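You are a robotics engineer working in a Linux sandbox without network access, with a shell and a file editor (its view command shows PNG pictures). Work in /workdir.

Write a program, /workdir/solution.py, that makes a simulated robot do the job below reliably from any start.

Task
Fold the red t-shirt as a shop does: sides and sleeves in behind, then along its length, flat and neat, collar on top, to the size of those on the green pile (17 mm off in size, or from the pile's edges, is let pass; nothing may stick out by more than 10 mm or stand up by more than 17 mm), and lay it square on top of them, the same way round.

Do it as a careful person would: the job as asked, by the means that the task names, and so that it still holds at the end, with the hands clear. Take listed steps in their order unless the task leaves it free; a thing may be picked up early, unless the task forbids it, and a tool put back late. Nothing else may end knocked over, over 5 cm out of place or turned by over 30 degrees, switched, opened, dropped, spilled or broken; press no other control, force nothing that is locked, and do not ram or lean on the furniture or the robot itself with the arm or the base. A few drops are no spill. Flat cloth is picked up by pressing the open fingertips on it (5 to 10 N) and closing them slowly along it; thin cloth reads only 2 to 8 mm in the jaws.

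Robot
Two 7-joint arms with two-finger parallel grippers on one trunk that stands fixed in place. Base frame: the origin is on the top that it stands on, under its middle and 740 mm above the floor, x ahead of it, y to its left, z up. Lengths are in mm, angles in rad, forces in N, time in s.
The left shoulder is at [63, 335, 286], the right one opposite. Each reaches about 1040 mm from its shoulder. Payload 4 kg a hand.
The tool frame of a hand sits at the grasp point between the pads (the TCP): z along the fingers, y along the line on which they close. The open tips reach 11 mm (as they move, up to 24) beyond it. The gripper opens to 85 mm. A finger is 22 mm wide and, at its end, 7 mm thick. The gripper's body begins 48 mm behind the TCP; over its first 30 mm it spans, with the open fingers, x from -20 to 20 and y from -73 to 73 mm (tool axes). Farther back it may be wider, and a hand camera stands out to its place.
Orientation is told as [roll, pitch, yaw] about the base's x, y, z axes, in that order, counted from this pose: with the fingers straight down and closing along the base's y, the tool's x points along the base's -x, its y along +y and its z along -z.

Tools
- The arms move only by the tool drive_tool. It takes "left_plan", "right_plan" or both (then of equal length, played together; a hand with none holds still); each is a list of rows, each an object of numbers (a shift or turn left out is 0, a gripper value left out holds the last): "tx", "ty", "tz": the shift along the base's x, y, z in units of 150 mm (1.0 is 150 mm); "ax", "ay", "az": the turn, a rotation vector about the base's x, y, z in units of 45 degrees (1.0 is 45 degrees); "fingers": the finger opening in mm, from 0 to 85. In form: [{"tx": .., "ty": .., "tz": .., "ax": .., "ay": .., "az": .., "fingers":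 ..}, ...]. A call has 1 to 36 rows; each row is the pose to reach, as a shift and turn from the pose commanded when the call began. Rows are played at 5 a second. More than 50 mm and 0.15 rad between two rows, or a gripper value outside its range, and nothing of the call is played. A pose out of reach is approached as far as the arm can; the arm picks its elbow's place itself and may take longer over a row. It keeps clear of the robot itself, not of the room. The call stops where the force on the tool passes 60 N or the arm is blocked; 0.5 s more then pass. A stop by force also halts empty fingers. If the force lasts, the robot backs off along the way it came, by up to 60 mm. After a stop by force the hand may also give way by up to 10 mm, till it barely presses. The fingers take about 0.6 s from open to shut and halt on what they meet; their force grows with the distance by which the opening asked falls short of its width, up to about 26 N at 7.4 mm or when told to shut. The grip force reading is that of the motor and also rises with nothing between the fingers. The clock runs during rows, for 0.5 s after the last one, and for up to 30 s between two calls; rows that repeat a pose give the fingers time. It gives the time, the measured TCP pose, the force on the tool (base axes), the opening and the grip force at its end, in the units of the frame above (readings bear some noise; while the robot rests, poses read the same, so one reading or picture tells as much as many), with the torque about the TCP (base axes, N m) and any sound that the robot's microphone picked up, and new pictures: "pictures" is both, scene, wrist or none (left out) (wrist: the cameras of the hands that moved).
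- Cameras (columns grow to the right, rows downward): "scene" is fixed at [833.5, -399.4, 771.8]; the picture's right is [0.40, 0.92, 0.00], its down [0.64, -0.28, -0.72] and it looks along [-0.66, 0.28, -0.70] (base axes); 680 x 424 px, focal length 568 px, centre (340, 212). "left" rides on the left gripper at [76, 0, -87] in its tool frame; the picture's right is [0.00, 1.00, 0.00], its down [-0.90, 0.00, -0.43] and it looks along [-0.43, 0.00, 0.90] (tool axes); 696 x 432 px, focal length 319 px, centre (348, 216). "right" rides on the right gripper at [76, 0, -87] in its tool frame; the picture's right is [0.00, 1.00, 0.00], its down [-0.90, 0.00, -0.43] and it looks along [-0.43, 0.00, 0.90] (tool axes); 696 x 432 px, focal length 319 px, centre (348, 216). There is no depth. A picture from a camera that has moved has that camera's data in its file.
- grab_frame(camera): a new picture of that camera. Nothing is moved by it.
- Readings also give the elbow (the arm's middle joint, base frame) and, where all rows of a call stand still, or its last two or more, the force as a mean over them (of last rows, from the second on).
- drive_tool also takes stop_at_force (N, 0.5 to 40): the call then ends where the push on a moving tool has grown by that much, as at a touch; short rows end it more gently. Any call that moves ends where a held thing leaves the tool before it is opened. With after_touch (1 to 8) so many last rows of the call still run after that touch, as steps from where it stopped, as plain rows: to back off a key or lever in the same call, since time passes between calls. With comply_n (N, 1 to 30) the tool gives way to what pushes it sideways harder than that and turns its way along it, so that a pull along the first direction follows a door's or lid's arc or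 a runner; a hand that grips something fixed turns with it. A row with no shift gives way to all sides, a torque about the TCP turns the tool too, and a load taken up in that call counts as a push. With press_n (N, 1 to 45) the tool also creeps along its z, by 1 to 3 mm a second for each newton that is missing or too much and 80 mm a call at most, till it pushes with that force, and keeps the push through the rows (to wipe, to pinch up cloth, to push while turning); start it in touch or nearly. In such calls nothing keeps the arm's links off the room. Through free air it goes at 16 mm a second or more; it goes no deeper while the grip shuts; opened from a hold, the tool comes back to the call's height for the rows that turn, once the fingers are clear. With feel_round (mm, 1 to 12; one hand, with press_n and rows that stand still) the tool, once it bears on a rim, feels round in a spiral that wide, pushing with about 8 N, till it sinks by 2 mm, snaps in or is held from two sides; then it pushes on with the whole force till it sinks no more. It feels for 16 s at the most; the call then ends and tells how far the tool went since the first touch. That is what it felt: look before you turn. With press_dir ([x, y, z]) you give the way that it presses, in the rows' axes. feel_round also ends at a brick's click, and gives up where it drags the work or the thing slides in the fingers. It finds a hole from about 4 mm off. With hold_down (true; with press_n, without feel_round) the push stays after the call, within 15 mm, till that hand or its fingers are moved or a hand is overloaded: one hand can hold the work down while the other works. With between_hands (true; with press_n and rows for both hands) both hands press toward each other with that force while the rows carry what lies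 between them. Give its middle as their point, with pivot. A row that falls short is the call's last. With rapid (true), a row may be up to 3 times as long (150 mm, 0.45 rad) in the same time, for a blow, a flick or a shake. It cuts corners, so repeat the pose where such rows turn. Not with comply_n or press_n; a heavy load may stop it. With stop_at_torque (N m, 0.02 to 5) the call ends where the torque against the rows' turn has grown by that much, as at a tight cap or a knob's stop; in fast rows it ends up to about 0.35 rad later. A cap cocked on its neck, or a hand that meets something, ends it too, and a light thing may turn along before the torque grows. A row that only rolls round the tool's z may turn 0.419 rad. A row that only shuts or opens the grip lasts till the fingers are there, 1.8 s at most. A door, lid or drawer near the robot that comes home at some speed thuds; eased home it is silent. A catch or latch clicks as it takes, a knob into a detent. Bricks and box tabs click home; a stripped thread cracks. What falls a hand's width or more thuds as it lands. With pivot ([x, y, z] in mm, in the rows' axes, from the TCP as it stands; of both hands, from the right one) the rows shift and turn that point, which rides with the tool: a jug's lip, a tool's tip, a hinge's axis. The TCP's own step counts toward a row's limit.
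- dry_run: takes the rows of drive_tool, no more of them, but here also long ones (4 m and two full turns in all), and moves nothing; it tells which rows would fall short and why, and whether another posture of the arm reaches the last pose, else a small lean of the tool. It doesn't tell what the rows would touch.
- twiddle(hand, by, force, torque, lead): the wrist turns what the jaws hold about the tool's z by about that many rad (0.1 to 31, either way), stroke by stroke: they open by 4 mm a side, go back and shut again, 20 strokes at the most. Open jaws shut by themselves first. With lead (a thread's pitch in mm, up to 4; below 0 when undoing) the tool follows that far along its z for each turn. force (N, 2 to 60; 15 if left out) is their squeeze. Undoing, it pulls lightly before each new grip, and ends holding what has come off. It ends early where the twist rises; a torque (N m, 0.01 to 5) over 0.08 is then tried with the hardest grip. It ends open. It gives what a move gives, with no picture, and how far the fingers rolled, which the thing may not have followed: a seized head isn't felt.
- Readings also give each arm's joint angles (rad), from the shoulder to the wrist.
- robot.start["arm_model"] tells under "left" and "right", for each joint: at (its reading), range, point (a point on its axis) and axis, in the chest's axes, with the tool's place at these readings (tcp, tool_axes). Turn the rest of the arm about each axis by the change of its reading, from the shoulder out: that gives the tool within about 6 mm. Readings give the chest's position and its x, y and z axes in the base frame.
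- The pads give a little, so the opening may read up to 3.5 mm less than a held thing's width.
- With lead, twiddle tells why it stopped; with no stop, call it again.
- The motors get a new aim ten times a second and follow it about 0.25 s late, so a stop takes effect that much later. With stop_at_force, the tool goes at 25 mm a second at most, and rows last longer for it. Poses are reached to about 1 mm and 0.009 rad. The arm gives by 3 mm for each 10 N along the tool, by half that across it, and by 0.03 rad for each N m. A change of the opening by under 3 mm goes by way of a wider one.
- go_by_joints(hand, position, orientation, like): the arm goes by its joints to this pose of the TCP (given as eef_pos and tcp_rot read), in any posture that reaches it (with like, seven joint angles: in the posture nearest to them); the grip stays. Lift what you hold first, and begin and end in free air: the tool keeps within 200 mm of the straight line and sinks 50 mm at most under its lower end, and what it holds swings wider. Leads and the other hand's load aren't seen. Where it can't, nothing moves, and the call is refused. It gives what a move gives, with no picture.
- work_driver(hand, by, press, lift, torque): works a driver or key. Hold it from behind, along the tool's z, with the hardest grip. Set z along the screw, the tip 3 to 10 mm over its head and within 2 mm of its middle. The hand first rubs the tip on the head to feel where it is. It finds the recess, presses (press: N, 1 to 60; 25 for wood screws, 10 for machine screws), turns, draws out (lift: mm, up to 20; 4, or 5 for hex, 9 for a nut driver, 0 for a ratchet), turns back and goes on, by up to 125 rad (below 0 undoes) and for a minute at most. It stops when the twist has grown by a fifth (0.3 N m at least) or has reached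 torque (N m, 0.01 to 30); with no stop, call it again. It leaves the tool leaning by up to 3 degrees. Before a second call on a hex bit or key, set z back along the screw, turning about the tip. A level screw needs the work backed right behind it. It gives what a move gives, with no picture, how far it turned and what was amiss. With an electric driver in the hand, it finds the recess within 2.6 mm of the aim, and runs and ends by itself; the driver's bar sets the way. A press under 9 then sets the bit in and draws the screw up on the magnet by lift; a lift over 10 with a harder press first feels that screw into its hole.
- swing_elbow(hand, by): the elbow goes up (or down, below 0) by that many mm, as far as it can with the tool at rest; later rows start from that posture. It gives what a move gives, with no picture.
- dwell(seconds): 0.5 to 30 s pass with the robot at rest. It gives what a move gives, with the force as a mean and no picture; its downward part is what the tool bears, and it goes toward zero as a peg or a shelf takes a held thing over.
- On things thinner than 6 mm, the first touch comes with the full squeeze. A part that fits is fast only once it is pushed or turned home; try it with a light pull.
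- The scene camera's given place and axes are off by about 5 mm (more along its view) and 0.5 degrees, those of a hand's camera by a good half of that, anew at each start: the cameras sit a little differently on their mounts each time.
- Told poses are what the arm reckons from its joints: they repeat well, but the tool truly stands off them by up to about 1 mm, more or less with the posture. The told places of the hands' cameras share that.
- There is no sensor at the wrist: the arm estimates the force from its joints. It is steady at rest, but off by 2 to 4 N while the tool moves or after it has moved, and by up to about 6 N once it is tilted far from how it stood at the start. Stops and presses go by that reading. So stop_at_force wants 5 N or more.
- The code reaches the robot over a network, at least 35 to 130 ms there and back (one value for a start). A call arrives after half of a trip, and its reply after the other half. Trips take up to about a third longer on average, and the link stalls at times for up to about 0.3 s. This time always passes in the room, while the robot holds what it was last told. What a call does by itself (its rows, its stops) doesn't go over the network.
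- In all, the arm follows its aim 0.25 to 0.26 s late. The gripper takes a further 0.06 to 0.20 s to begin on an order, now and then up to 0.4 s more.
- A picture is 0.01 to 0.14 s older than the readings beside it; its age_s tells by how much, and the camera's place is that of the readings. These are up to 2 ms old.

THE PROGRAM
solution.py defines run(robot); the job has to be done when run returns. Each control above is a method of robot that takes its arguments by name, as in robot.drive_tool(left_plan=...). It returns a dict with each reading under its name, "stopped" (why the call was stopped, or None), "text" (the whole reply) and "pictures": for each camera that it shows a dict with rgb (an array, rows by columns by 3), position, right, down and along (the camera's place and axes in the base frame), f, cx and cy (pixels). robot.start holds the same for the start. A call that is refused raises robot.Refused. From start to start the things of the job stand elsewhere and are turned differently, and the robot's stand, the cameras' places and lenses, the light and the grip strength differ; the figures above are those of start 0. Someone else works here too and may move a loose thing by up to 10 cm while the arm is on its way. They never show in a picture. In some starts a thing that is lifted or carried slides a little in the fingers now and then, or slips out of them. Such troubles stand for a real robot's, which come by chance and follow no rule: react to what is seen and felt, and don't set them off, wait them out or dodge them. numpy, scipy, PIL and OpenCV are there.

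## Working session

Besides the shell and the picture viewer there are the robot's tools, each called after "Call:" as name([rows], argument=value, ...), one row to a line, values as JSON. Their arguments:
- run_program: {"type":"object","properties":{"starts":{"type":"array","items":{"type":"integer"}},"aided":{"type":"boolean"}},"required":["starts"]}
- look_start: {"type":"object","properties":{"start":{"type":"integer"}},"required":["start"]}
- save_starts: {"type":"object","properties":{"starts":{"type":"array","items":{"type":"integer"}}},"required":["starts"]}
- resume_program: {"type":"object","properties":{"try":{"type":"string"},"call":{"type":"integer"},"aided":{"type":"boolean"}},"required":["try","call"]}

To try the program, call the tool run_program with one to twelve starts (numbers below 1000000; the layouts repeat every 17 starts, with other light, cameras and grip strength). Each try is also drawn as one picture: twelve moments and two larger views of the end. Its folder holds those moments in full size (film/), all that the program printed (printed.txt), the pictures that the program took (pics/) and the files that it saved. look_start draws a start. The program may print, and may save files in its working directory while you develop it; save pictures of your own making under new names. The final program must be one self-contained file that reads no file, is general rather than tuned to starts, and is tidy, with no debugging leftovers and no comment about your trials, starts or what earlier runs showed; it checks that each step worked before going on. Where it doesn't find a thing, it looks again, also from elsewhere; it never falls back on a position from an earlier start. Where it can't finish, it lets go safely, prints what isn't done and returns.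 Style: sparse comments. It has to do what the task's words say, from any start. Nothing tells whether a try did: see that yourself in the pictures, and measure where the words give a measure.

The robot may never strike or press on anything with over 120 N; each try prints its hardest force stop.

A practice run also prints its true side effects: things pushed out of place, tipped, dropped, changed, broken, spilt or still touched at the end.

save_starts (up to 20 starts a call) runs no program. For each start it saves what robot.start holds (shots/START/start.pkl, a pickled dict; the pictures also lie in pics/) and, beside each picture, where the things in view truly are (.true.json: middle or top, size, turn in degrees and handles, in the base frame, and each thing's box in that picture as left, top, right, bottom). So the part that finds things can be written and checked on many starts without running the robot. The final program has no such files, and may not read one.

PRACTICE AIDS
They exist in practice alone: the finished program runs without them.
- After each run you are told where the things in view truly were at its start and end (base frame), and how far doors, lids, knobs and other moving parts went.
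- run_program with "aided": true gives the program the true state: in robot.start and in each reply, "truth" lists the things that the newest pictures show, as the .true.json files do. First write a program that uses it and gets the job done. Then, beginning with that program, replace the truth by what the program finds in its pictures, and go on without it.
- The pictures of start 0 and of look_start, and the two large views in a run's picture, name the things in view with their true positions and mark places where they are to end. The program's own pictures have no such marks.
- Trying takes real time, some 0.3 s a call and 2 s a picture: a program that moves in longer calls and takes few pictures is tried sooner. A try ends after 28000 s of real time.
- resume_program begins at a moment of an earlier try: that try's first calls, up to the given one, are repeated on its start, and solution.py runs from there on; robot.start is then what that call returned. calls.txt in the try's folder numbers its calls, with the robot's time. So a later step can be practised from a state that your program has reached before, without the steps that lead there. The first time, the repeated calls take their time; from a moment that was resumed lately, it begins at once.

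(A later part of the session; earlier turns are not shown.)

```bash
cd /workdir/dev; cat p1_motion.py p2_see.py
```

```text
"""Spreads a crumpled t-shirt, folds it as a shop does and lays it on the pile."""
import itertools
import re

import cv2
import numpy as np
from scipy import ndimage, optimize
from scipy.spatial.transform import Rotation

HANDS = ("left", "right")
DOWN = np.diag([-1.0, 1.0, -1.0])
TIP = 24.0                          # shut fingertips beyond the TCP
ROOM_LEFT, ROOM_BACK = 430.0, -190.0  # the arms stay inside these planes
STEP, TURN = 47.0, 8.0              # mm and degrees in one row
JOINT_STEP = 0.165                  # rad in one row
CLEAR = 130.0                       # fingertip height for free travel


class Trouble(Exception):
    """A step did not work; the job goes on from a fresh look."""


class OutOfReach(Trouble):
    """The arms cannot do a step where the cloth lies."""


class Spoilt(Trouble):
    """A fold is not good enough; the shirt has to be spread again."""


# ---------------------------------------------------------------- geometry

def unit(deg):
    return np.array([np.cos(np.radians(deg)), np.sin(np.radians(deg))])


def heading(v):
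    return np.degrees(np.arctan2(v[1], v[0]))


def nearest(deg, to, period=360.0):
    return to + (deg - to + period / 2) % period - period / 2


def norm(v):
    return np.linalg.norm(v, axis=-1)


def spin(vector):
    """Rotation matrices for rotation vectors."""
    vector = np.array(vector, float)
    return Rotation.from_rotvec(vector.reshape(-1, 3)).as_matrix().reshape(vector.shape + (3,))


def pose(xy, z, yaw, lean=(0.0, 0.0), width=0.0):
    """Fingertip point, yaw, lean (degrees, the way the fingers point) and opening."""
    return np.array([xy[0], xy[1], z, yaw, lean[0], lean[1], width], float)


def tilt(lean):
    return spin(np.radians(lean) @ [[0, -1, 0], [1, 0, 0]])


def tool(p):
    """The TCP and the tool's axes at poses."""
    axes = tilt(p[..., 4:6]) @ spin(np.radians(p[..., 3:4]) * (0, 0, 1)) @ DOWN
    return p[..., :3] - TIP * axes[..., 2], axes


def changed(p, xy=None, z=None, yaw=None, lean=None, width=None):
    p = p.copy()
    for where, value in ((slice(0, 2), xy), (2, z), (3, yaw), (slice(4, 6), lean), (6, width)):
        if value is not None:
            p[where] = value
    return p


def rows_through(start, marks):
    """Rows for the hands from `start` through marks, each {hand: pose} with an optional "rows" or "step"."""
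    rows = {h: [] for h in start}
    last = dict(start)
    for mark in marks:
        goal = {h: mark.get(h, last[h]) for h in start}
        n = mark.get("rows", 1)
        for h in start:
            shift = norm(tool(goal[h])[0] - tool(last[h])[0])
            n = max(n, shift / mark.get("step", STEP), norm(goal[h][3:6] - last[h][3:6]) / TURN)
        n = int(np.ceil(n - 1e-6))
        for h in start:
            rows[h] += [last[h] + (goal[h] - last[h]) * (i + 1) / n for i in range(n)]
        last = goal
    return rows


# ---------------------------------------------------------------- arms

class Arm:
    """Kinematics and a ball model of one arm."""
    LINKS = ((0, 1, (0.25, 0.5, 0.75), 52), (0, 1, (1.0,), 70), (1, 2, (0.25, 0.5, 0.75), 52), (1, 2, (1.0,), 58),
             (2, 3, (0.18, 0.36, 0.54, 0.7), 47))
    ON_TOOL = np.array([[68, 0, -90, 27], [52, 0, -160, 44], [-42, 0, -95, 24], [0, 30, -45, 28], [0, -30, -45, 28], [0, 0, 0, 22]], float)

    def __init__(self, start, hand):
        model = start["arm_model"][hand]
        chest = np.array(start["chest position"])
        self.at, self.limit = np.array(model["at"]), np.array(model["range"])
        self.points = np.array(model["point"]) + chest
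        self.axes = np.array(model["axis"]) / norm(np.array(model["axis"]))[:, None]
        self.tcp, self.tool_axes = np.array(model["tcp"]) + chest, np.array(model["tool_axes"]).T
        tcp, self.upright, points, axes = self.forward(np.zeros(7))
        self.sign = np.sign(axes[:, 1] + axes[:, 2])
        self.shoulder = np.r_[points[0, :2], points[1, 2]]
        self.upper, self.fore, self.hand = np.diff([points[1, 2], points[3, 2], points[5, 2], tcp[2]])

    def forward(self, q):
        """The TCP, the tool's axes and the joints' points and axes, for one posture or many."""
        spins = spin((q - self.at)[..., None] * self.axes)
        turn, shift, points, axes = np.broadcast_to(np.eye(3), q.shape[:-1] + (3, 3)), 0, [], []
        for j, (point, axis) in enumerate(zip(self.points, self.axes)):
            points.append(turn @ point + shift)
            axes.append(turn @ axis)
            turn = turn @ spins[..., j, :, :]
            shift = points[-1] - turn @ point
        return turn @ self.tcp + shift, turn @ self.tool_axes, np.stack(points, -2), np.stack(axes, -2)

    def solve(self, q, poses, good):
        """The least joint motion from postures q to the poses, as the arm itself moves, and which of them get there."""
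        goal, goal_axes = tool(poses)
        for _ in range(14):
            tcp, frame, points, axes = self.forward(q)
            d = goal_axes @ frame.swapaxes(1, 2)
            miss = np.c_[(goal - tcp) / 300, (d - d.swapaxes(1, 2))[:, (2, 0, 1), (1, 2, 0)] / 2]
            off = good & (np.abs(miss).max(1) > 3e-3)
            if not off.any():
                break
            jac = np.concatenate([np.cross(axes, tcp[:, None] - points) / 300, axes], 2)
            move = (jac @ np.linalg.solve(jac.swapaxes(1, 2) @ jac + 1e-3 * np.eye(6), miss[..., None]))[..., 0]
            q = q + off[:, None] * move / np.maximum(1, np.abs(move).max(1, keepdims=True) / 0.3)
        return q, good & ~off

    def follow(self, q, paths, parts):
        """The postures that the arm passes along paths, with each leg cut in so many parts, and which paths it can do."""
        legs = [a + (b - a) * (k + 1) / parts for a, b in zip(paths.swapaxes(0, 1), paths.swapaxes(0, 1)[1:]) for k in range(parts)]
        qs, good = [], np.ones(len(q), bool)
        for poses in [paths[:, 0]] + legs:
            q, good = self.solve(q, poses, good)
            qs.append(q)
        return np.stack(qs, 1), good

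    def posture(self, p, swivel):
        """Joint angles at pose p with the elbow `swivel` degrees off its highest place."""
        tcp, frame = tool(p)
        reach = tcp - self.hand * frame[:, 2] - self.shoulder
        far = norm(reach)
        along = (far ** 2 + self.upper ** 2 - self.fore ** 2) / (2 * far)
        if abs(along) >= self.upper:
            return None
        reach /= far
        up = np.array([0, 0, 1]) - reach[2] * reach
        up = spin(reach * np.radians(swivel)) @ up / norm(up)
        elbow = along * reach + np.sqrt(self.upper ** 2 - along ** 2) * up
        u, v = elbow / self.upper, (far * reach - elbow) / self.fore
        hinge = np.cross(u, v) / norm(np.cross(u, v))

        def joints(m):
            a, b, c = np.arctan2(m[1, 2], m[0, 2]), np.arccos(np.clip(m[2, 2], -1, 1)), np.arctan2(m[2, 1], -m[2, 0])
            return np.array([a, b, c]), np.array([a - np.pi * np.sign(a), -b, c - np.pi * np.sign(c)])

        first = min(joints(np.c_[np.cross(hinge, u), hinge, u]), key=lambda j: abs(j[0]) + abs(j[2]))
        last = min(joints(np.c_[np.cross(hinge, v), hinge, v].T @ frame @ self.upright.T), key=lambda j: abs(j[0]))
        return self.sign * np.r_[first, np.arccos(u @ v), last]

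    def balls(self, q):
        tcp, frame, points, _ = self.forward(q)
        knots = (points[..., 1, :], points[..., 3, :], points[..., 5, :], tcp)
        centres = [knots[a] + t * (knots[b] - knots[a]) for a, b, ts, _ in self.LINKS for t in ts] + [tcp + frame @ ball[:3] for ball in self.ON_TOOL]
        radii = [r for _, _, ts, r in self.LINKS for _ in ts] + list(self.ON_TOOL[:, 3])
        return np.stack([np.concatenate([c, np.full_like(c[..., :1], r)], -1) for c, r in zip(centres, radii)], -2)

    def column(self):
        return np.array([[*self.shoulder[:2], z, r] for z, r in ((20, 48), (80, 48), (140, 48), (200, 52), (280, 66))])

    def slack(self, q):
        """Room left in the joints, in mm-like units."""
        return 300 * (np.minimum(q - self.limit[:, 0], self.limit[:, 1] - q).min() - 0.05)


def gaps(a, b):
    """Least distance between two sets of balls, row by row."""
    return (norm(a[..., :, None, :3] - b[..., None, :, :3]) - a[..., :, None, 3] - b[..., None, :, 3]).min((-2, -1))


class Rig:
    """Both arms: plans postures that keep clear of the room and of each other, and plays rows."""

    def __init__(self, robot):
        self.robot, self.reply = robot, robot.start
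        self.arm = {h: Arm(robot.start, h) for h in HANDS}
        mast = [[0, 0, 40, 55], [-60, 0, 70, 45]] + [[0, 0, z, 22] for z in range(100, 1000, 40)]
        self.trunk = np.vstack([mast] + [a.column() for a in self.arm.values()])
        self.pose = {h: self.measured(h) for h in HANDS}

    def joints(self, hand):
        return np.array(self.reply[hand + "_joint angles"], float)

    def width(self, hand):
        return self.reply[hand + "_width"]

    def thickness(self, hand):
        """The opening plus what the squeeze takes off it."""
        return self.width(hand) + 0.04 * self.reply[hand + "_finger_force"]

    def measured(self, hand, like=None):
        frame = Rotation.from_euler("xyz", self.reply[hand + "_tcp_rot"]).as_matrix() @ DOWN
        lean = np.degrees(np.arccos(np.clip(-frame[2, 2], -1, 1))) * unit(heading(frame[:, 2]))
        yaw = heading((tilt(lean).T @ frame @ DOWN)[:, 0])
        tip = np.array(self.reply[hand + "_eef_pos"]) + TIP * frame[:, 2]
        if like is None:
            return pose(tip, tip[2], yaw, lean, min(85, self.width(hand)))
        return pose(tip, tip[2], nearest(yaw, like[3]), lean, like[6])

    def reachable(self, hand, p, along=None, stretch=700):
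        """p with the nearest lean (changed only along that heading, if given) that suits the arm's elbow and wrist."""
        arm, steps = self.arm[hand], np.arange(-90, 91, 2.0)
        extra = np.stack(np.meshgrid(steps, steps), -1).reshape(-1, 2) if along is None else steps[:, None] * unit(along)
        lean = p[4:6] + extra
        size = np.radians(norm(lean))
        way = np.c_[np.radians(lean) * np.sinc(size / np.pi)[:, None], -np.cos(size)]
        wrist = p[:3] - (arm.hand + TIP) * way - arm.shoulder
        far = norm(wrist)[:, None]
        up = (0, 0, 1) - wrist * wrist[:, 2:] / far ** 2
        part = np.clip((far ** 2 + arm.upper ** 2 - arm.fore ** 2) / (2 * far), -arm.upper, arm.upper)
        fore = wrist * (1 - part / far) - np.sqrt(arm.upper ** 2 - part ** 2) * up / norm(up)[:, None]
        good = ((far[:, 0] > 276) & (far[:, 0] < stretch) & (size < np.radians(56)) & ((fore * way).sum(1) > -0.25 * arm.fore)
                & (wrist[:, :2] @ unit(heading(p[:2] - arm.shoulder[:2])) > 120))
        return changed(p, lean=lean[np.argmin(norm(extra) + 1e3 * ~good)])

    def room(self, hand, qs):
        """Balls along a run of postures, and the least clearance to joint ends, walls and trunk."""
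        balls = self.arm[hand].balls(qs)
        return balls, min(self.arm[hand].slack(qs) + 10, gaps(balls[:, 2:], self.trunk[None]).min(),
                          (ROOM_LEFT - balls[:, 1:, 1] - balls[:, 1:, 3]).min(), (balls[..., 0] - balls[..., 3] - ROOM_BACK).min())

    def runs(self, hand, paths, fixed):
        """The best few ways to do one of the paths: clearance, cost, index of the path, first posture and balls."""
        arm, now = self.arm[hand], self.joints(hand)
        starts = [(i, swivel, now if fixed else arm.posture(path[0], swivel)) for i, path in enumerate(paths)
                  for swivel in ((0,) if fixed else (0, -10, 10, -20, 20, -36, 36, -55, 55))]
        starts, found = [s for s in starts if s[2] is not None], []
        if starts:
            q, along = np.array([s[2] for s in starts]), np.array([paths[s[0]] for s in starts])
            (coarse, good), (fine, sure) = arm.follow(q, along, 3), arm.follow(q, along, 6)
            for k in np.flatnonzero(good & sure):
                (i, swivel, _), qs = starts[k], fine[k]
                balls, clear = self.room(hand, qs)
                wander, twist = max(np.abs(coarse[k, -1] - qs[-1]).max() - 0.15, 0), np.maximum(np.abs(qs[:, (0, 2)]) - 1.5, 0).max()
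                found.append((clear - 60 * wander, 0.12 * abs(swivel) + 1.5 * np.abs(qs[0] - now).max() + 2 * i + 25 * twist, i, qs[0], balls))
        return sorted(found, key=lambda f: f[1] - min(f[0], 40))[:8]

    def choose(self, options, fixed=()):
        """For each hand one of its paths (all equally long) and a first posture, with the most clearance.

        Hands in `fixed` keep their present posture. Returns the clearance and {hand: (index of the path, posture)}.
        """
        best = (-1e9, -1e9, None)
        for combo in itertools.product(*(self.runs(h, paths, h in fixed) for h, paths in options.items())):
            clear = min(f[0] for f in combo)
            if len(combo) == 2:
                clear = min(clear, gaps(combo[0][4], combo[1][4]).min() + 10)
            score = min(clear, 12) * 5 + min(clear, 40) - sum(f[1] for f in combo)
            if score > best[0]:
                best = (score, clear, {h: f[2:4] for h, f in zip(options, combo)})
        return best[1:]

    def play(self, rows, pictures):
        """Plays up to 36 rows in one call."""
        call = {"pictures": pictures} if pictures else {}
        for hand, poses in rows.items():
            (tcp0, frame0), (tcp, frame) = tool(self.pose[hand]), tool(poses)
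            turn = Rotation.from_matrix(frame @ frame0.T).as_rotvec() / (np.pi / 4)
            table = np.c_[(tcp - tcp0) / 150, turn, np.clip(poses[:, 6], 0, 85)]
            call[hand + "_plan"] = [dict(zip(("tx", "ty", "tz", "ax", "ay", "az", "fingers"), row)) for row in table.tolist()]
        self.reply = self.robot.drive_tool(**call)
        self.pose.update({hand: poses[-1].copy() for hand, poses in rows.items()})

    def arrived(self, hands):
        """Whether the hands are where they were sent; where not, the robot's reading counts from now on."""
        good = True
        for hand in hands:
            now = self.measured(hand, self.pose[hand])
            if self.reply["stopped"] or norm(now[:3] - self.pose[hand][:3]) > 14 or norm(now[3:6] - self.pose[hand][3:6]) > 5:
                self.pose[hand], good = now, False
        return good

    def move(self, *marks, pictures=None):
        """Moves through marks; raises Trouble where the robot stops or falls short."""
        hands = [h for h in HANDS if any(h in m for m in marks)]
        rows = self.paced(rows_through({h: self.pose[h] for h in hands}, marks))
        count = len(rows[hands[0]])
        for first in range(0, count, 36):
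            self.play({h: rows[h][first:first + 36] for h in hands}, pictures if first + 36 >= count else None)
            if not self.arrived(hands):
                # open fingers that brush cloth count as losing it
                brushed = re.search(r"row (\d+).*left the tool", self.reply["stopped"] or "")
< truncated lines 305-310 >
...    """Checks rows against the wall and the other arm, and splits those in which a joint would run too fast."""
        paths = {h: np.array([self.pose[h]] + rows[h]) for h in rows}
        postures = {h: self.arm[h].follow(self.joints(h)[None], paths[h][None], 1)[0][0] if h in rows else self.joints(h)[None] for h in HANDS}
        left, right = (self.arm[h].balls(postures[h]) for h in HANDS)
        for room in (ROOM_LEFT + 15 - (left[:, 1:, 1] + left[:, 1:, 3]).max(1), gaps(left, right) + 19):
            if room.min() < min(0, room[0] - 2):
                raise OutOfReach("an arm would come too near the wall or the other arm")
        steps = np.max([np.abs(np.diff(postures[h], axis=0)).max(1) for h in rows], 0)
        parts = np.clip(np.ceil(steps / JOINT_STEP), 1, 3).astype(int)
        return {h: np.array([a + (b - a) * (k + 1) / n for a, b, n in zip(p, p[1:], parts) for k in range(n)]) for h, p in paths.items()}

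    def swing_clearance(self, hand, q0, q1, other):
        balls, clear = self.room(hand, np.linspace(q0, q1, 11)[1:])
        low = (balls[:, -1, 2] - 90).min()
        return min(clear, low, gaps(balls, other[None]).min())

    def travel(self, goals):
        """Takes empty hands by their joints to {hand: (pose, posture)}, in an order and by ways that are clear."""
        low = {h: self.reachable(h, changed(self.pose[h], z=CLEAR)) for h in goals if self.pose[h][2] < CLEAR - 15}
        if low:
            self.move(low)
        now = {h: self.joints(h) for h in HANDS}
        plans = []
        for order in itertools.permutations(goals):
            for via in itertools.chain(*(itertools.combinations(order, n) for n in range(len(order) + 1))):
                legs = [(h, *self.rest(h)) for h in via] + [(h, *goals[h]) for h in order]
                q, clear = dict(now), 25.0
                for hand, _, to in legs:
                    other = other_hand(hand)
                    clear = min(clear, self.swing_clearance(hand, q[hand], to, self.arm[other].balls(q[other])))
                    q[hand] = to
                plans.append((min(clear, 5) * 10 + clear - 25 * len(via), legs))
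                if clear > 5 and not via:
                    break
        for hand, p, q in max(plans, key=lambda plan: plan[0])[1]:
            if not (self.swing(hand, p, q) or self.swing(hand, *self.rest(hand)) and self.swing(hand, p, q)):
                raise OutOfReach("the %s arm finds no way" % hand)

    def swing(self, hand, p, q):
        """Goes by the joints to a pose and posture; False where the robot finds no way."""
        if np.abs(q - self.joints(hand)).max() > 0.03:
            tcp, frame = tool(p)
            try:
                self.reply = self.robot.go_by_joints(hand=hand, position=tcp.tolist(), like=q.tolist(),
                                                     orientation=Rotation.from_matrix(frame @ DOWN).as_euler("xyz").tolist())
            except self.robot.Refused:
                print("== refused", hand)  #dev
                return False
            self.pose[hand] = changed(p, width=self.pose[hand][6])
            if not self.arrived([hand]):
                raise Trouble("the %s arm fell short: %s" % (hand, self.reply["stopped"]))
        else:
            self.pose[hand][3] = nearest(self.pose[hand][3], p[3])
        return True

    def rest(self, hand):
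        """A pose and posture out of the other arm's way."""
        p = pose((520, 190), 300, 150) if hand == "left" else pose((440, -500), 280, 180)
        return p, self.arm[hand].posture(p, 0)


def other_hand(hand):
    return HANDS[hand == "left"]


# ---------------------------------------------------------------- pictures

ORIGIN = np.array([-60, -700])      # base x, y of a map's first row and column; 1 mm a cell
SHAPE = (700, 1160)
# One open finger as the hand's camera sees it, in focal lengths from the picture's middle
FINGER = np.array([(0.30, 0.11), (0.50, 0.11), (0.52, 0.28), (0.56, 0.37), (0.86, 0.38), (1.5, 0.55), (1.5, 0.8),
                   (0.0, 0.8), (0.0, 0.59), (0.36, 0.59), (0.39, 0.50), (0.29, 0.25)])


def project(picture, points):
    v = np.asarray(points, float) - picture["position"]
    depth = np.maximum(v @ np.asarray(picture["along"]), 1e-3)
    return (picture["cx"] + picture["f"] * (v @ np.asarray(picture["right"])) / depth,
            picture["cy"] + picture["f"] * (v @ np.asarray(picture["down"])) / depth, depth)


def hidden_by(picture, balls, width):
    """The pixels that the robot itself covers."""
    hidden = np.zeros(picture["rgb"].shape[:2], np.uint8)
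    for u, v, depth, r in zip(*project(picture, balls[:, :3]), balls[:, 3]):
        if depth > r and abs(u) + abs(v) < 4000:
            cv2.circle(hidden, (int(u), int(v)), int(1.1 * picture["f"] * r / depth), 1, -1)
    finger = np.maximum(FINGER - (0.0044 * (85 - width), 0.0008 * (85 - width)), 0)
    for side in (-1, 1):
        cv2.fillPoly(hidden, [(finger * (side, 1) * picture["f"] + (picture["cx"], picture["cy"])).astype(np.int32)], 1)
    return hidden


def cells(mask):
    return np.argwhere(mask) + ORIGIN


def value_at(grid, points):
    index = np.clip(np.round(points - ORIGIN).astype(int), 0, np.array(SHAPE) - 1)
    return grid[index[..., 0], index[..., 1]]


def filled(polygon):
    return cv2.fillPoly(np.zeros(SHAPE, np.uint8), [np.round(polygon - ORIGIN)[:, ::-1].astype(np.int32)], 1).astype(bool)


def largest(mask):
    count, labels, stats, _ = cv2.connectedComponentsWithStats(mask.astype(np.uint8))
    return labels == 1 + np.argmax(stats[1:, 4]) if count > 1 else mask.astype(bool)


def grown(mask, radius):
    return cv2.distanceTransform((~mask).astype(np.uint8), cv2.DIST_L2, 5) <= radius


def opened(mask, radius):
    return grown(~grown(~mask, radius), radius)


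def with_print(mask):
    """A folded shirt's mask with the deep notch filled that a print over its fold leaves in it."""
    if not mask.any():
        return mask
    notches = filled(cv2.convexHull(cells(mask).astype(np.float32))[:, 0]) & ~mask
    return ndimage.binary_fill_holes(mask | notches & grown(largest(opened(notches, 13)), 45))


def resampled(loop, step):
    """Evenly spaced points along a closed line that runs anticlockwise, and their outward normals."""
    loop = np.vstack([loop, loop[:1]]).astype(float)
    run = np.r_[0, np.cumsum(norm(np.diff(loop, axis=0)))]
    at = np.linspace(0, run[-1], max(8, int(run[-1] / step)), endpoint=False)
    points = np.c_[np.interp(at, run, loop[:, 0]), np.interp(at, run, loop[:, 1])]
    way = np.roll(points, -1, 0) - np.roll(points, 1, 0)
    return points, way[:, ::-1] * (1, -1) / np.maximum(norm(way), 1e-6)[:, None]


def border(mask, step=4):
    loops = cv2.findContours(mask.astype(np.uint8), cv2.RETR_EXTERNAL, cv2.CHAIN_APPROX_NONE)[0]
    loop = max(loops, key=len)[:, 0, ::-1] + ORIGIN
    return resampled(ndimage.gaussian_filter1d(loop.astype(float), 2, axis=0, mode="wrap"), step)


class Map:
    """A picture laid out on the level plane at height z."""

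    def __init__(self, picture, z, hidden):
        self.picture, self.z, self.hidden = picture, z, hidden
        x, y = np.meshgrid(*(o + np.arange(n) for o, n in zip(ORIGIN, SHAPE)), indexing="ij")
        u, v, _ = project(picture, np.stack([x, y, np.full(SHAPE, z)], -1))
        u, v = (np.clip(w - 0.5, -9, 2000).astype(np.float32) for w in (u, v))
        rgb = cv2.GaussianBlur(np.asarray(picture["rgb"], np.float32), (0, 0), 0.7)
        self.rgb = cv2.remap(rgb, u, v, cv2.INTER_LINEAR)
        self.seen = cv2.remap(1 - hidden, u, v, cv2.INTER_NEAREST).astype(bool)

    def red(self):
        r, g, b = self.rgb.transpose(2, 0, 1)
        return (r > 1.5 * g + 4) & (r > 1.45 * b + 4) & (g - b < 0.25 * (r - b))

    def green(self):
        r, g, b = self.rgb.transpose(2, 0, 1)
        return (g > 1.3 * r + 3) & (g > 1.08 * b + 2)

    def white(self):
        return self.rgb.min(2) > 0.6 * self.rgb.max(2) + 10

    def shirt(self):
        return ndimage.binary_fill_holes(largest(opened(self.red(), 2)))

    def pile(self):
        return with_print(largest(opened(self.green(), 3)))


# ---------------------------------------------------------------- outlines

class Frame:
    """A place on the table and a turn in degrees; u runs across a shirt, v from its collar on."""

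    def __init__(self, origin, turn):
        self.origin, self.turn = np.asarray(origin, float), turn
        self.axes = np.array([unit(turn), unit(turn + 90)])

    def out(self, local):
        return self.origin + np.asarray(local, float) @ self.axes

    def into(self, points):
        return (np.asarray(points, float) - self.origin) @ self.axes.T

    def at(self, u, v, turn=0.0):
        return Frame(self.out((u, v)), self.turn + turn)


class Outline:
    """A symmetric shape that can be laid on the border of a mask, as far as that shows it."""

    def __init__(self, half):
        half = np.array(half, float)
        self.points, self.normals = resampled(np.vstack([half, half[-2:0:-1] * (-1, 1)]), 6)
        self.area = cv2.contourArea(self.points.astype(np.float32))

    def matched(self, frame, points, normals):
        """For each of its points the nearest border point that faces the same way, and its distance."""
        apart = norm(frame.out(self.points)[:, None] - points[None]) + 1e3 * (self.normals @ frame.axes @ normals.T < 0.6)
        return apart.argmin(1), apart.min(1)

    def refined(self, frame, points, normals, weight):
        for reach in (25, 20, 15, 12, 10, 8, 8):
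            index, off = self.matched(frame, points, normals)
            w = np.sqrt(weight / (1 + (off / reach) ** 4))
            arm, n = self.points @ frame.axes, self.normals @ frame.axes
            rows = np.c_[n, (arm[:, 0] * n[:, 1] - arm[:, 1] * n[:, 0]) / 200] * w[:, None]
            miss = ((points[index] - frame.out(self.points)) * n).sum(1) * w
            step = np.linalg.solve(rows.T @ rows + 0.2 * np.eye(3), rows.T @ miss)
            frame = Frame(frame.origin + step[:2], frame.turn + np.degrees(step[2] / 200))
        return frame

    def guesses(self, points, normals, centre, weight):
        middle, found = weight @ self.points / weight.sum(), []
        for turn in range(0, 360, 5):
            axes = Frame((0, 0), turn).axes
            i, j = np.nonzero(self.normals @ axes @ normals.T > 0.93)
            votes = np.histogram2d(*(points[j] - (self.points[i] - middle) @ axes - centre).T, 100, [(-400, 400)] * 2, weights=weight[i])[0]
            votes = ndimage.gaussian_filter(votes, 0.9)
            best = np.array(np.unravel_index(votes.argmax(), votes.shape))
            found.append((votes.max(), Frame(centre + 8 * best - 396 - middle @ axes, turn)))
        peaks = [g for k, g in enumerate(found) if g[0] >= max(found[k - 1][0], found[(k + 1) % 72][0])]
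        return [frame for _, frame in sorted(peaks, key=lambda g: -g[0])[:6]]

    def fit(self, mask, seen, weight=1.0, near=None):
        """The frame that fits best, and each point's distance from the border (nan where it is out of sight)."""
        weight = weight * np.ones(len(self.points))
        points, normals = border(mask)
        clear = value_at(seen, points + 5 * normals)
        points, normals, body = points[clear], normals[clear], cells(mask)[::97]
        if len(points) < 10:
            raise Trouble("too little of an outline is in sight")
        fits = []
        for frame in [near] if near else self.guesses(points, normals, body.mean(0), weight):
            frame = self.refined(frame, points, normals, weight)
            off = self.matched(frame, points, normals)[1]
            outside = 1 - value_at(grown(filled(frame.out(self.points)), 15), body).mean()
            fits.append((weight @ np.exp(-(off / 10) ** 2) / weight.sum() - 1.5 * outside, frame, off))
        _, frame, off = max(fits, key=lambda f: f[0])
        return frame, np.where(value_at(seen, frame.out(self.points + 5 * self.normals)), off, np.nan)


LENGTH, BODY = 436.0, 157.0             # the flat shirt's length and half its width
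PACKET_WIDTH, PACKET_LENGTH, PILE_TOP = 189.0, 229.0, 42.0
SHIRT = Outline([(0, 15), (24, 13), (51, 0), (60, 8), (136, 42), (243, 108), (199, 190), (BODY + 2, 176), (BODY, LENGTH), (0, LENGTH)])
PACKET = Outline([(0, 17), (24, 14), (49, 4), (58, 13), (89, 26), (88, 208), (82, 220), (40, 223), (0, 223)])
U, V = np.abs(SHIRT.points[:, 0]), SHIRT.points[:, 1]
NECK, TOP, HEM, SLEEVES = (U < 66) & (V < 40), (U < 150) & (V < 60), V > LENGTH - 105, (U > 150) & (V < 200)


def share(off, part, within):
    """The share of a part of the outline that lies that near the border."""
    off = off[part & ~np.isnan(off)]
    return (off < within).sum() / max(len(off), 0.7 * part.sum())


def ends(loop, axis, at, within=6):
    """Where the line u = at (axis 0) or v = at (axis 1) enters and leaves a border."""
    line = loop[np.abs(loop[:, axis] - at) < within, 1 - axis]
    if len(line) < 2:
        raise Trouble("the shirt does not lie as it should")
    return line.min(), line.max()


def tip_of(mask, score):
    """The point of the mask that scores highest, and the way it points."""
    points = cells(mask)
    tip = points[np.argmax(score(points))]
    way = tip - points[norm(points - tip) < 45].mean(0)
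    return tip.astype(float), way / max(norm(way), 1e-6)


class Shirt:
    """What one look shows of the red shirt."""

    def __init__(self, view):
        self.view, self.mask = view, view.shirt()
        self.area = self.mask.sum() / SHIRT.area
        self.face_up = (self.mask & view.white()).sum() > 400
        self.border = border(self.mask, 2)[0] if self.mask.any() else np.zeros((1, 2))

    def fit(self, weight, near=None):
        return SHIRT.fit(self.mask, self.view.seen, weight, near)

    def on_border(self, point):
        return self.border[norm(self.border - point).argmin()]

    def across(self, frame, axis, at):
        return ends(frame.into(self.border), axis, at)

    def corner(self, near, way):
        return tip_of(self.mask, lambda p: p @ way - 1e3 * (norm(p - near) > 40))[0]


def drift(mask, view, spot, reach=22, size=50):
    """How far the cloth round a spot lies in a near view from where the mask has it; None if it is not there."""
    grid = np.stack(np.meshgrid(*[np.arange(-size - reach, size + reach + 1)] * 2, indexing="ij"), -1) + spot
    inner = grid[reach:-reach, reach:-reach]
    now, seen = (value_at(m, inner).astype(np.float32) for m in (view.red() | view.white() & grown(mask, 3), view.seen))
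    if seen.mean() < 0.15:
        return np.zeros(2)
    wrong = cv2.matchTemplate(value_at(mask, grid).astype(np.float32), now, cv2.TM_SQDIFF, mask=seen) / seen.sum()
    shifts = reach - np.stack(np.indices(wrong.shape), -1)
    best = np.unravel_index((wrong + 0.0015 * norm(shifts)).argmin(), wrong.shape)
    return shifts[best].astype(float) if wrong[best] < 0.13 and np.abs(shifts[best]).max() < reach else None
```

```bash
cd /workdir/dev; cat p3_hands.py p4_spread.py
```

```text
# ---------------------------------------------------------------- handling cloth

SIDE = {"left": -1, "right": 1}


class Hands(Rig):
    """Looks, pinches, carries and lets go."""

    pile = None
    lifted = False

    def ground(self, spot):
        """The height of what lies under a spot."""
        on_pile = self.pile and (np.abs(self.pile.into(spot) - (0, PACKET_LENGTH / 2)) < (PACKET_WIDTH / 2 + 25, PACKET_LENGTH / 2 + 25)).all()
        return PILE_TOP + 4 if on_pile else 0.0

    def best_of(self, choices, enough=3):
        """The first of the choices that leaves the arms enough room, else the one that leaves the most."""
        tried = []
        for options in choices:
            tried.append((self.plan(options)[0], options))
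            if tried[-1][0] >= enough:
                break
        print("choices", np.array([t[0] for t in tried]))  #dev
        return max(tried, key=lambda t: t[0])[1]

    def approach(self, options, fixed=(), view_of=None):
        """Chooses among the paths and takes the free hands to their beginning; an idle hand stays or gets out of the way."""
        clear, paths, goals = self.plan(options, fixed, view_of)
        print("approach clear %.0f" % clear)  #dev
        if clear < -6:
            raise OutOfReach("the arms have no room there")
        self.travel(goals)
        return paths

    def plan(self, options, fixed=(), view_of=None):
        n = len(next(iter(options.values()))[0])
        idle = [h for h in HANDS if h not in options]
        trial = dict(options, **{h: [[self.pose[h]] * n] for h in idle})
        clear, chosen = self.choose(trial, list(fixed) + idle)
        if idle and idle[0] not in fixed:
            balls = self.arm[idle[0]].balls(self.joints(idle[0]))
            if clear < 25 or view_of is not None and (norm(balls[:, :2] - view_of) - balls[:, 3] < 330 - 0.3 * balls[:, 2]).any():
                trial[idle.pop()] = [[self.rest(other_hand(*options))[0]] * n]
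                clear, chosen = self.choose(trial, fixed)
        if chosen is None:
            return -1e9, None, {}
        paths = {h: trial[h][chosen[h][0]] for h in trial}
        return clear, {h: paths[h] for h in options}, {h: (paths[h][0], chosen[h][1]) for h in paths if h not in fixed and h not in idle}

    def seen_by(self, hand, z):
        picture = self.reply["pictures"][hand]
        balls = [self.arm[h].balls(self.joints(h))[:4 if h == hand else None] for h in HANDS]
        return Map(picture, z, hidden_by(picture, np.vstack(balls + [self.trunk]), self.pose[hand][6]))

    def look(self, hand, xy, z, yaws=(180,), plane=4.0, fixed=()):
        """A view straight down from the hand's camera at this place and height."""
        paths = [[self.reachable(hand, pose(xy + 34 * unit(yaw), z - 130, yaw, -20 * unit(yaw), 85))] for yaw in yaws]
        self.approach({hand: paths}, fixed, np.add(xy, (35, 0)))
        self.move({hand: changed(self.pose[hand], width=85), "rows": 1 if self.width(hand) > 80 else 5}, pictures="wrist")
        return self.seen_by(hand, plane)

    def grip(self, hand, spot, z, yaw, width, lean=(0, 0), shift=(0, 0)):
        """The poses over a spot, open on it and shut; the hand goes by `shift` as it closes."""
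        down = self.reachable(hand, pose(spot, z, yaw, lean, width), yaw, 720)
        return [self.reachable(hand, changed(down, z=CLEAR), yaw, 720), down, changed(down, xy=spot + shift, z=z + 2, width=0)]

    def aim(self, paths, mask, upto=3, together=False, rough=False):
        """Comes down over the pinches and shifts the paths, up to that pose, to where the cloth lies seen from near."""
        over = {h: changed(p[1], z=p[1][2] + 55) for h, p in paths.items()}
        self.move(over, over, pictures="wrist")
        offs = {h: drift(mask, self.seen_by(h, p[1][2] + 4), p[1][:2]) for h, p in paths.items()}
        print("drift", offs)  #dev
        found = [off for off in offs.values() if off is not None]
        if len(found) < (1 if together else len(paths)):
            if rough:
                return
            raise Trouble("the shirt is no longer where it was seen")
        for hand, path in paths.items():
            off = np.mean(found, 0) if together else offs[hand]
            path[1:upto] = [changed(p, xy=p[:2] + off) for p in path[1:upto]]

    def pinch(self, paths):
        """Presses the open fingertips on the cloth and closes them slowly along it."""
        def closing(part, lift=0):
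            poses = {h: p[1] + part * (p[2] - p[1]) for h, p in paths.items()}
            return {h: changed(p, z=p[2] - 1 + lift) for h, p in poses.items()}

        self.move(closing(0, 11), closing(0), closing(0), *(closing(part) for part in (0.18, 0.36, 0.54, 0.72, 1)), closing(1, 1))
        self.check_hold(paths)

    def holds(self, hand):
        return self.pose[hand][6] < 20 and self.width(hand) > 0.8

    def check_hold(self, hands):
        for hand in hands:
            if not self.holds(hand):
                raise Trouble("no cloth in the %s hand" % hand)

    def carry(self, paths, first, last=None, step=STEP, rest=0):
        self.lifted = True
        marks = [{h: changed(p, width=0) for h, p in zip(paths, poses)} for poses in list(zip(*paths.values()))[first:last]]
        self.move(*({**mark, "step": step} for mark in marks), *marks[-1:] * rest)
        self.check_hold(paths)

    def release(self, hands, width=36):
        at = {h: self.pose[h] for h in hands}
        back = {h: changed(p, xy=p[:2] - 40 * tool(p)[1][:2, 2], z=p[2] + 45, width=width) for h, p in at.items()}
        self.move({**{h: changed(p, z=p[2] + 1, width=width) for h, p in at.items()}, "rows": 2},
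                  {**{h: changed(p, z=p[2] + 2, width=width) for h, p in at.items()}, "rows": 2}, back,
                  {h: self.reachable(h, changed(p, z=max(CLEAR, p[2]), width=85)) for h, p in back.items()})

    def pat(self, hand, spots, low, closing):
        """Presses the fingertips down to this height at each spot in turn."""
        leans = np.clip((spots[:, 1] - 250) / 5, 0, 20)
        stations = [(spots[0], CLEAR, leans[0])] + [(spot, low + lean / 8, lean) for spot, lean in zip(spots, leans)]
        over, *downs = self.approach({hand: [[self.reachable(hand, pose(xy, z, yaw, (0, lean), 24)) for xy, z, lean in stations]
                                             for yaw in yaws_for(closing)]})[hand]
        poses = [over] + [changed(p, z=p[2] + lift) for p in downs for lift in (44, 44, 9, 0, 0, 44)] + [changed(downs[-1], z=CLEAR + low)]
        self.move(*({hand: p} for p in poses))

    def put_down(self):
        """Lowers cloth that is held high, well inside the table's edge."""
        hands = [h for h in HANDS if self.holds(h) and self.pose[h][2] > 100]
        if hands:
            shift = (min(0, 350 - np.mean([self.pose[h][0] for h in hands])), 0)
            paths = {h: [[self.pose[h], self.reachable(h, changed(self.pose[h], xy=self.pose[h][:2] + shift, z=95))]] for h in hands}
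            self.carry(self.approach(paths, hands), 1)

    def open_hands(self, empty_only=False):
        busy = [h for h in HANDS if self.pose[h][6] < 20 or self.pose[h][2] < CLEAR - 15]
        hands = [h for h in busy if not (empty_only and self.holds(h))]
        if hands:
            self.release(hands)

    def let_go(self):
        for step in (lambda: self.open_hands(True), self.put_down, self.open_hands):
            try:
                step()
            except Trouble as trouble:
                print("Letting go:", trouble)


def yaws_for(closing):
    """The hand's yaws at which the fingers close along this heading."""
    first = nearest(closing + 90, 180, 180)
    return first, first - 180, first + 180


# ---------------------------------------------------------------- spreading

FLAT = Frame((362, -458), 12)           # where the shirt is spread face up, to be folded
TURNED = Frame((250, -22), 195)         # where it is spread the other way round, on the way there
TURNING_PLACE = np.array([345.0, -170.0])


def in_reach(points, front=492):
    """Where a hand can come down clear of the robot's bases, the table's edge and the things beside it."""
    bases = np.array([(0, 0), (63, 335), (63, -335)])
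    return (points[..., 0] < front) & (points[..., 0] > 60) & (np.abs(points[..., 1] + 55) < 430) & (norm(points[..., None, :] - bases).min(-1) > 135)


class Spreader(Hands):
    def survey(self):
        """Finds the red shirt, and looks at it from where all of it is in sight."""
        found = []
        for xy in ((275, -200), (365, -330), (365, 40), (275, -200)):
            view = self.look("right", xy, 640)
            shirt = Shirt(view)
            if shirt.area > 0.06:
                if self.ground(cells(shirt.mask).mean(0)):
                    shirt = Shirt(Map(view.picture, PILE_TOP + 18, view.hidden))
                found.append((value_at(shirt.view.seen, shirt.border + 6 * border(shirt.mask, 2)[1]).mean(), shirt))
                if found[-1][0] > 0.9:
                    break
        if not found:
            raise Trouble("the red shirt is not in sight")
        return max(found, key=lambda f: f[0])[1]

    def laying(self, grips, span, hang, goal):
        """Paths that lift the cloth at two grips (place, closing heading), turn it until the left hand stands along
        the goal's u, and draw it out on the table against the goal's v until the hands' middle is at the goal."""
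        line = grips["left"][0] - grips["right"][0]
        middle, angle = grips["right"][0] + line / 2, nearest(heading(line), 90)
        stations = [(middle + t * (TURNING_PLACE - middle), z * (hang + 50), angle + s * (goal.turn - angle), 0)
                    for t, z, s in ((0.1, 0.15, 0), (0.6, 0.6, 0.1), (1, 1, 0.3), (1, 1, 0.55), (1, 1, 0.8), (1, 1, 1))]
        stations += [(goal.out((0, back)), z, goal.turn, lean) for back, z, lean in
                     ((hang + 55, hang + 55, 10), (hang - 40, hang - 35, 25), (0.6 * hang, 0.58 * hang, 25), (0.3 * hang, 0.27 * hang, 25), (30, 22, 25), (0, 12, 25))]
        return {hand: [self.grip(hand, spot, self.ground(spot), yaw, 40) +
                       [self.reachable(hand, pose(c - SIDE[hand] * span / 2 * unit(a), z, yaw + a - angle, lean * goal.axes[1])) for c, z, a, lean in stations]
                       for yaw in yaws_for(closing)] for hand, (spot, closing) in grips.items()}

    def lay(self, shirt, spots, closing, span, hang, goal):
        """Lifts the shirt at two spots and lays it out, face up if the arms can; the left hand on spots[1] keeps the same face up."""
        if not in_reach(np.array(list(spots.values())), 503).all():
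            raise OutOfReach("the cloth lies too near an edge")
        flips = (1, -1) if shirt.face_up else (-1, 1)
        paths = self.approach(self.best_of((self.laying({h: (spots[-f * SIDE[h]], closing) for h in HANDS}, span, hang, goal) for f in flips), -2))
        self.aim(paths, shirt.mask)
        self.pinch(paths)
        self.carry(paths, 3, 10, rest=5)
        self.carry(paths, 10)
        self.release(HANDS)

    def by_shoulders(self, shirt, frame):
        spots = {s: shirt.on_border(frame.out((s * 125, 37))) + 8 * frame.axes[1] for s in (-1, 1)}
        self.lay(shirt, spots, frame.turn + 90, np.clip(norm(spots[1] - spots[-1]), 238, 256), LENGTH - 58, FLAT.at(0, 52))

    def by_hem(self, shirt, frame):
        spots = {-s: shirt.corner(frame.out((s * BODY, LENGTH)), (s, 1) @ frame.axes) - (14 * s, 16) @ frame.axes for s in (-1, 1)}
        self.lay(shirt, spots, frame.turn, norm(spots[1] - spots[-1]) - 2, LENGTH - 32, TURNED.at(0, LENGTH - 21, -180))

    def spreading(self, hand, yaw, span):
        return [self.reachable(hand, pose((x, -195 - SIDE[hand] * span / 2), z, yaw, (0, lean * SIDE[hand])))
                for x, z, lean in ((400, 300, 20), (455, 370, 20), (440, 290, 20), (320, 170, 10), (200, 45, 0))]

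    def lining(self, tip, way):
        """Paths for the right hand that hang the shirt from this tip and draw it out in a line."""
        spot, paths = tip - 18 * way, []
        z = self.ground(spot)
        for yaw in yaws_for(heading(way) + 90):
            end = nearest(90, yaw + nearest(-90 - heading(way), 0), 180)
            for end in (end, end - 180, end + 180):
                line = (pose(spot + 0.15 * ((380, -150) - spot), z + 140, yaw), pose((340, -45), 490, end, (0, 20)),
                        pose((345, -70), 400, end, (0, 20)), pose((400, -490), 35, end, (0, 15)))
                paths.append(self.grip("right", spot, z, yaw, 44) + [self.reachable("right", p) for p in line] + self.spreading("right", end, 440))
        return {"right": paths}

    def tips(self, shirt, attempt):
        """Tips of the cloth to take it by; each further attempt begins at another side."""
        mask = opened(shirt.mask, 5)
        middle = cells(mask).mean(0)
        for k in range(attempt, attempt + 6):
            way = unit((110, 0, 110, -90, 180)[(k - 1) % 5])
            yield tip_of(mask, lambda p: ((p - middle) @ way if k else norm(p - middle)) - 1e3 * ~in_reach(p))

    def fetching(self, tip, way):
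        """Paths for the left hand that lift the shirt by this tip and draw it out on the middle of the table."""
        spot = tip - 18 * way
        z = self.ground(spot)
        stations = ((spot, z + 150, 0), (spot + 0.4 * ((360, 0) - spot), 400, 15), ((370, -40), 420, 20), ((380, -130), 250, 10), ((360, -300), 60, 0))
        return {"left": [self.grip("left", spot, z, yaw, 44) + [self.reachable("left", pose(xy, height, yaw, (0, -lean))) for xy, height, lean in stations]
                         for yaw in yaws_for(heading(way) + 90)]}

    def by_left_hand(self, shirt, attempt):
        """Fetches the shirt from the pile, or from wherever the right hand cannot take it."""
        paths = self.approach(self.best_of(self.fetching(*tip) for tip in self.tips(shirt, attempt)))
        self.aim(paths, shirt.mask, rough=True)
        self.pinch(paths)
        self.carry(paths, 3)
        self.release(["left"])

    def by_far_ends(self, shirt, attempt):
        """Hangs the heap from a tip and draws it out in a line, then spreads it between that tip and the line's far end."""
        paths = self.approach(self.best_of(self.lining(*tip) for tip in self.tips(shirt, attempt)))
        self.aim(paths, shirt.mask, rough=True)
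        self.pinch(paths)
        self.carry(paths, 3, 7)
        held = self.pose["right"]
        mask = self.look("left", (424, -90), 410, yaws=(180, 90), fixed=["right"]).shirt()
        if mask.sum() < 2000:
            raise Trouble("the line of cloth is not in sight")
        tip, way = tip_of(mask, lambda p: norm(p - held[:2]) - 1e3 * ~in_reach(p))
        spot = tip - 18 * way
        span, z = norm(np.r_[spot, 0] - held[:3]) + 5, self.ground(spot)
        if span < 260:
            raise Trouble("the cloth did not draw out")
        left = [self.grip("left", spot, z, yaw, 44) + [self.reachable("left", pose(spot, z + 60, yaw), yaw)] +
                self.spreading("left", nearest(90, yaw, 180), span) for yaw in yaws_for(heading(way) + 90)]
        paths = self.approach({"left": left, "right": [[held] * 3 + [changed(held, z=70)] + self.spreading("right", held[3], span)]}, ["right"])
        self.aim({"left": paths["left"]}, mask, rough=True)
        self.pinch({"left": paths["left"]})
        self.carry(paths, 3)
        self.release(HANDS)
```

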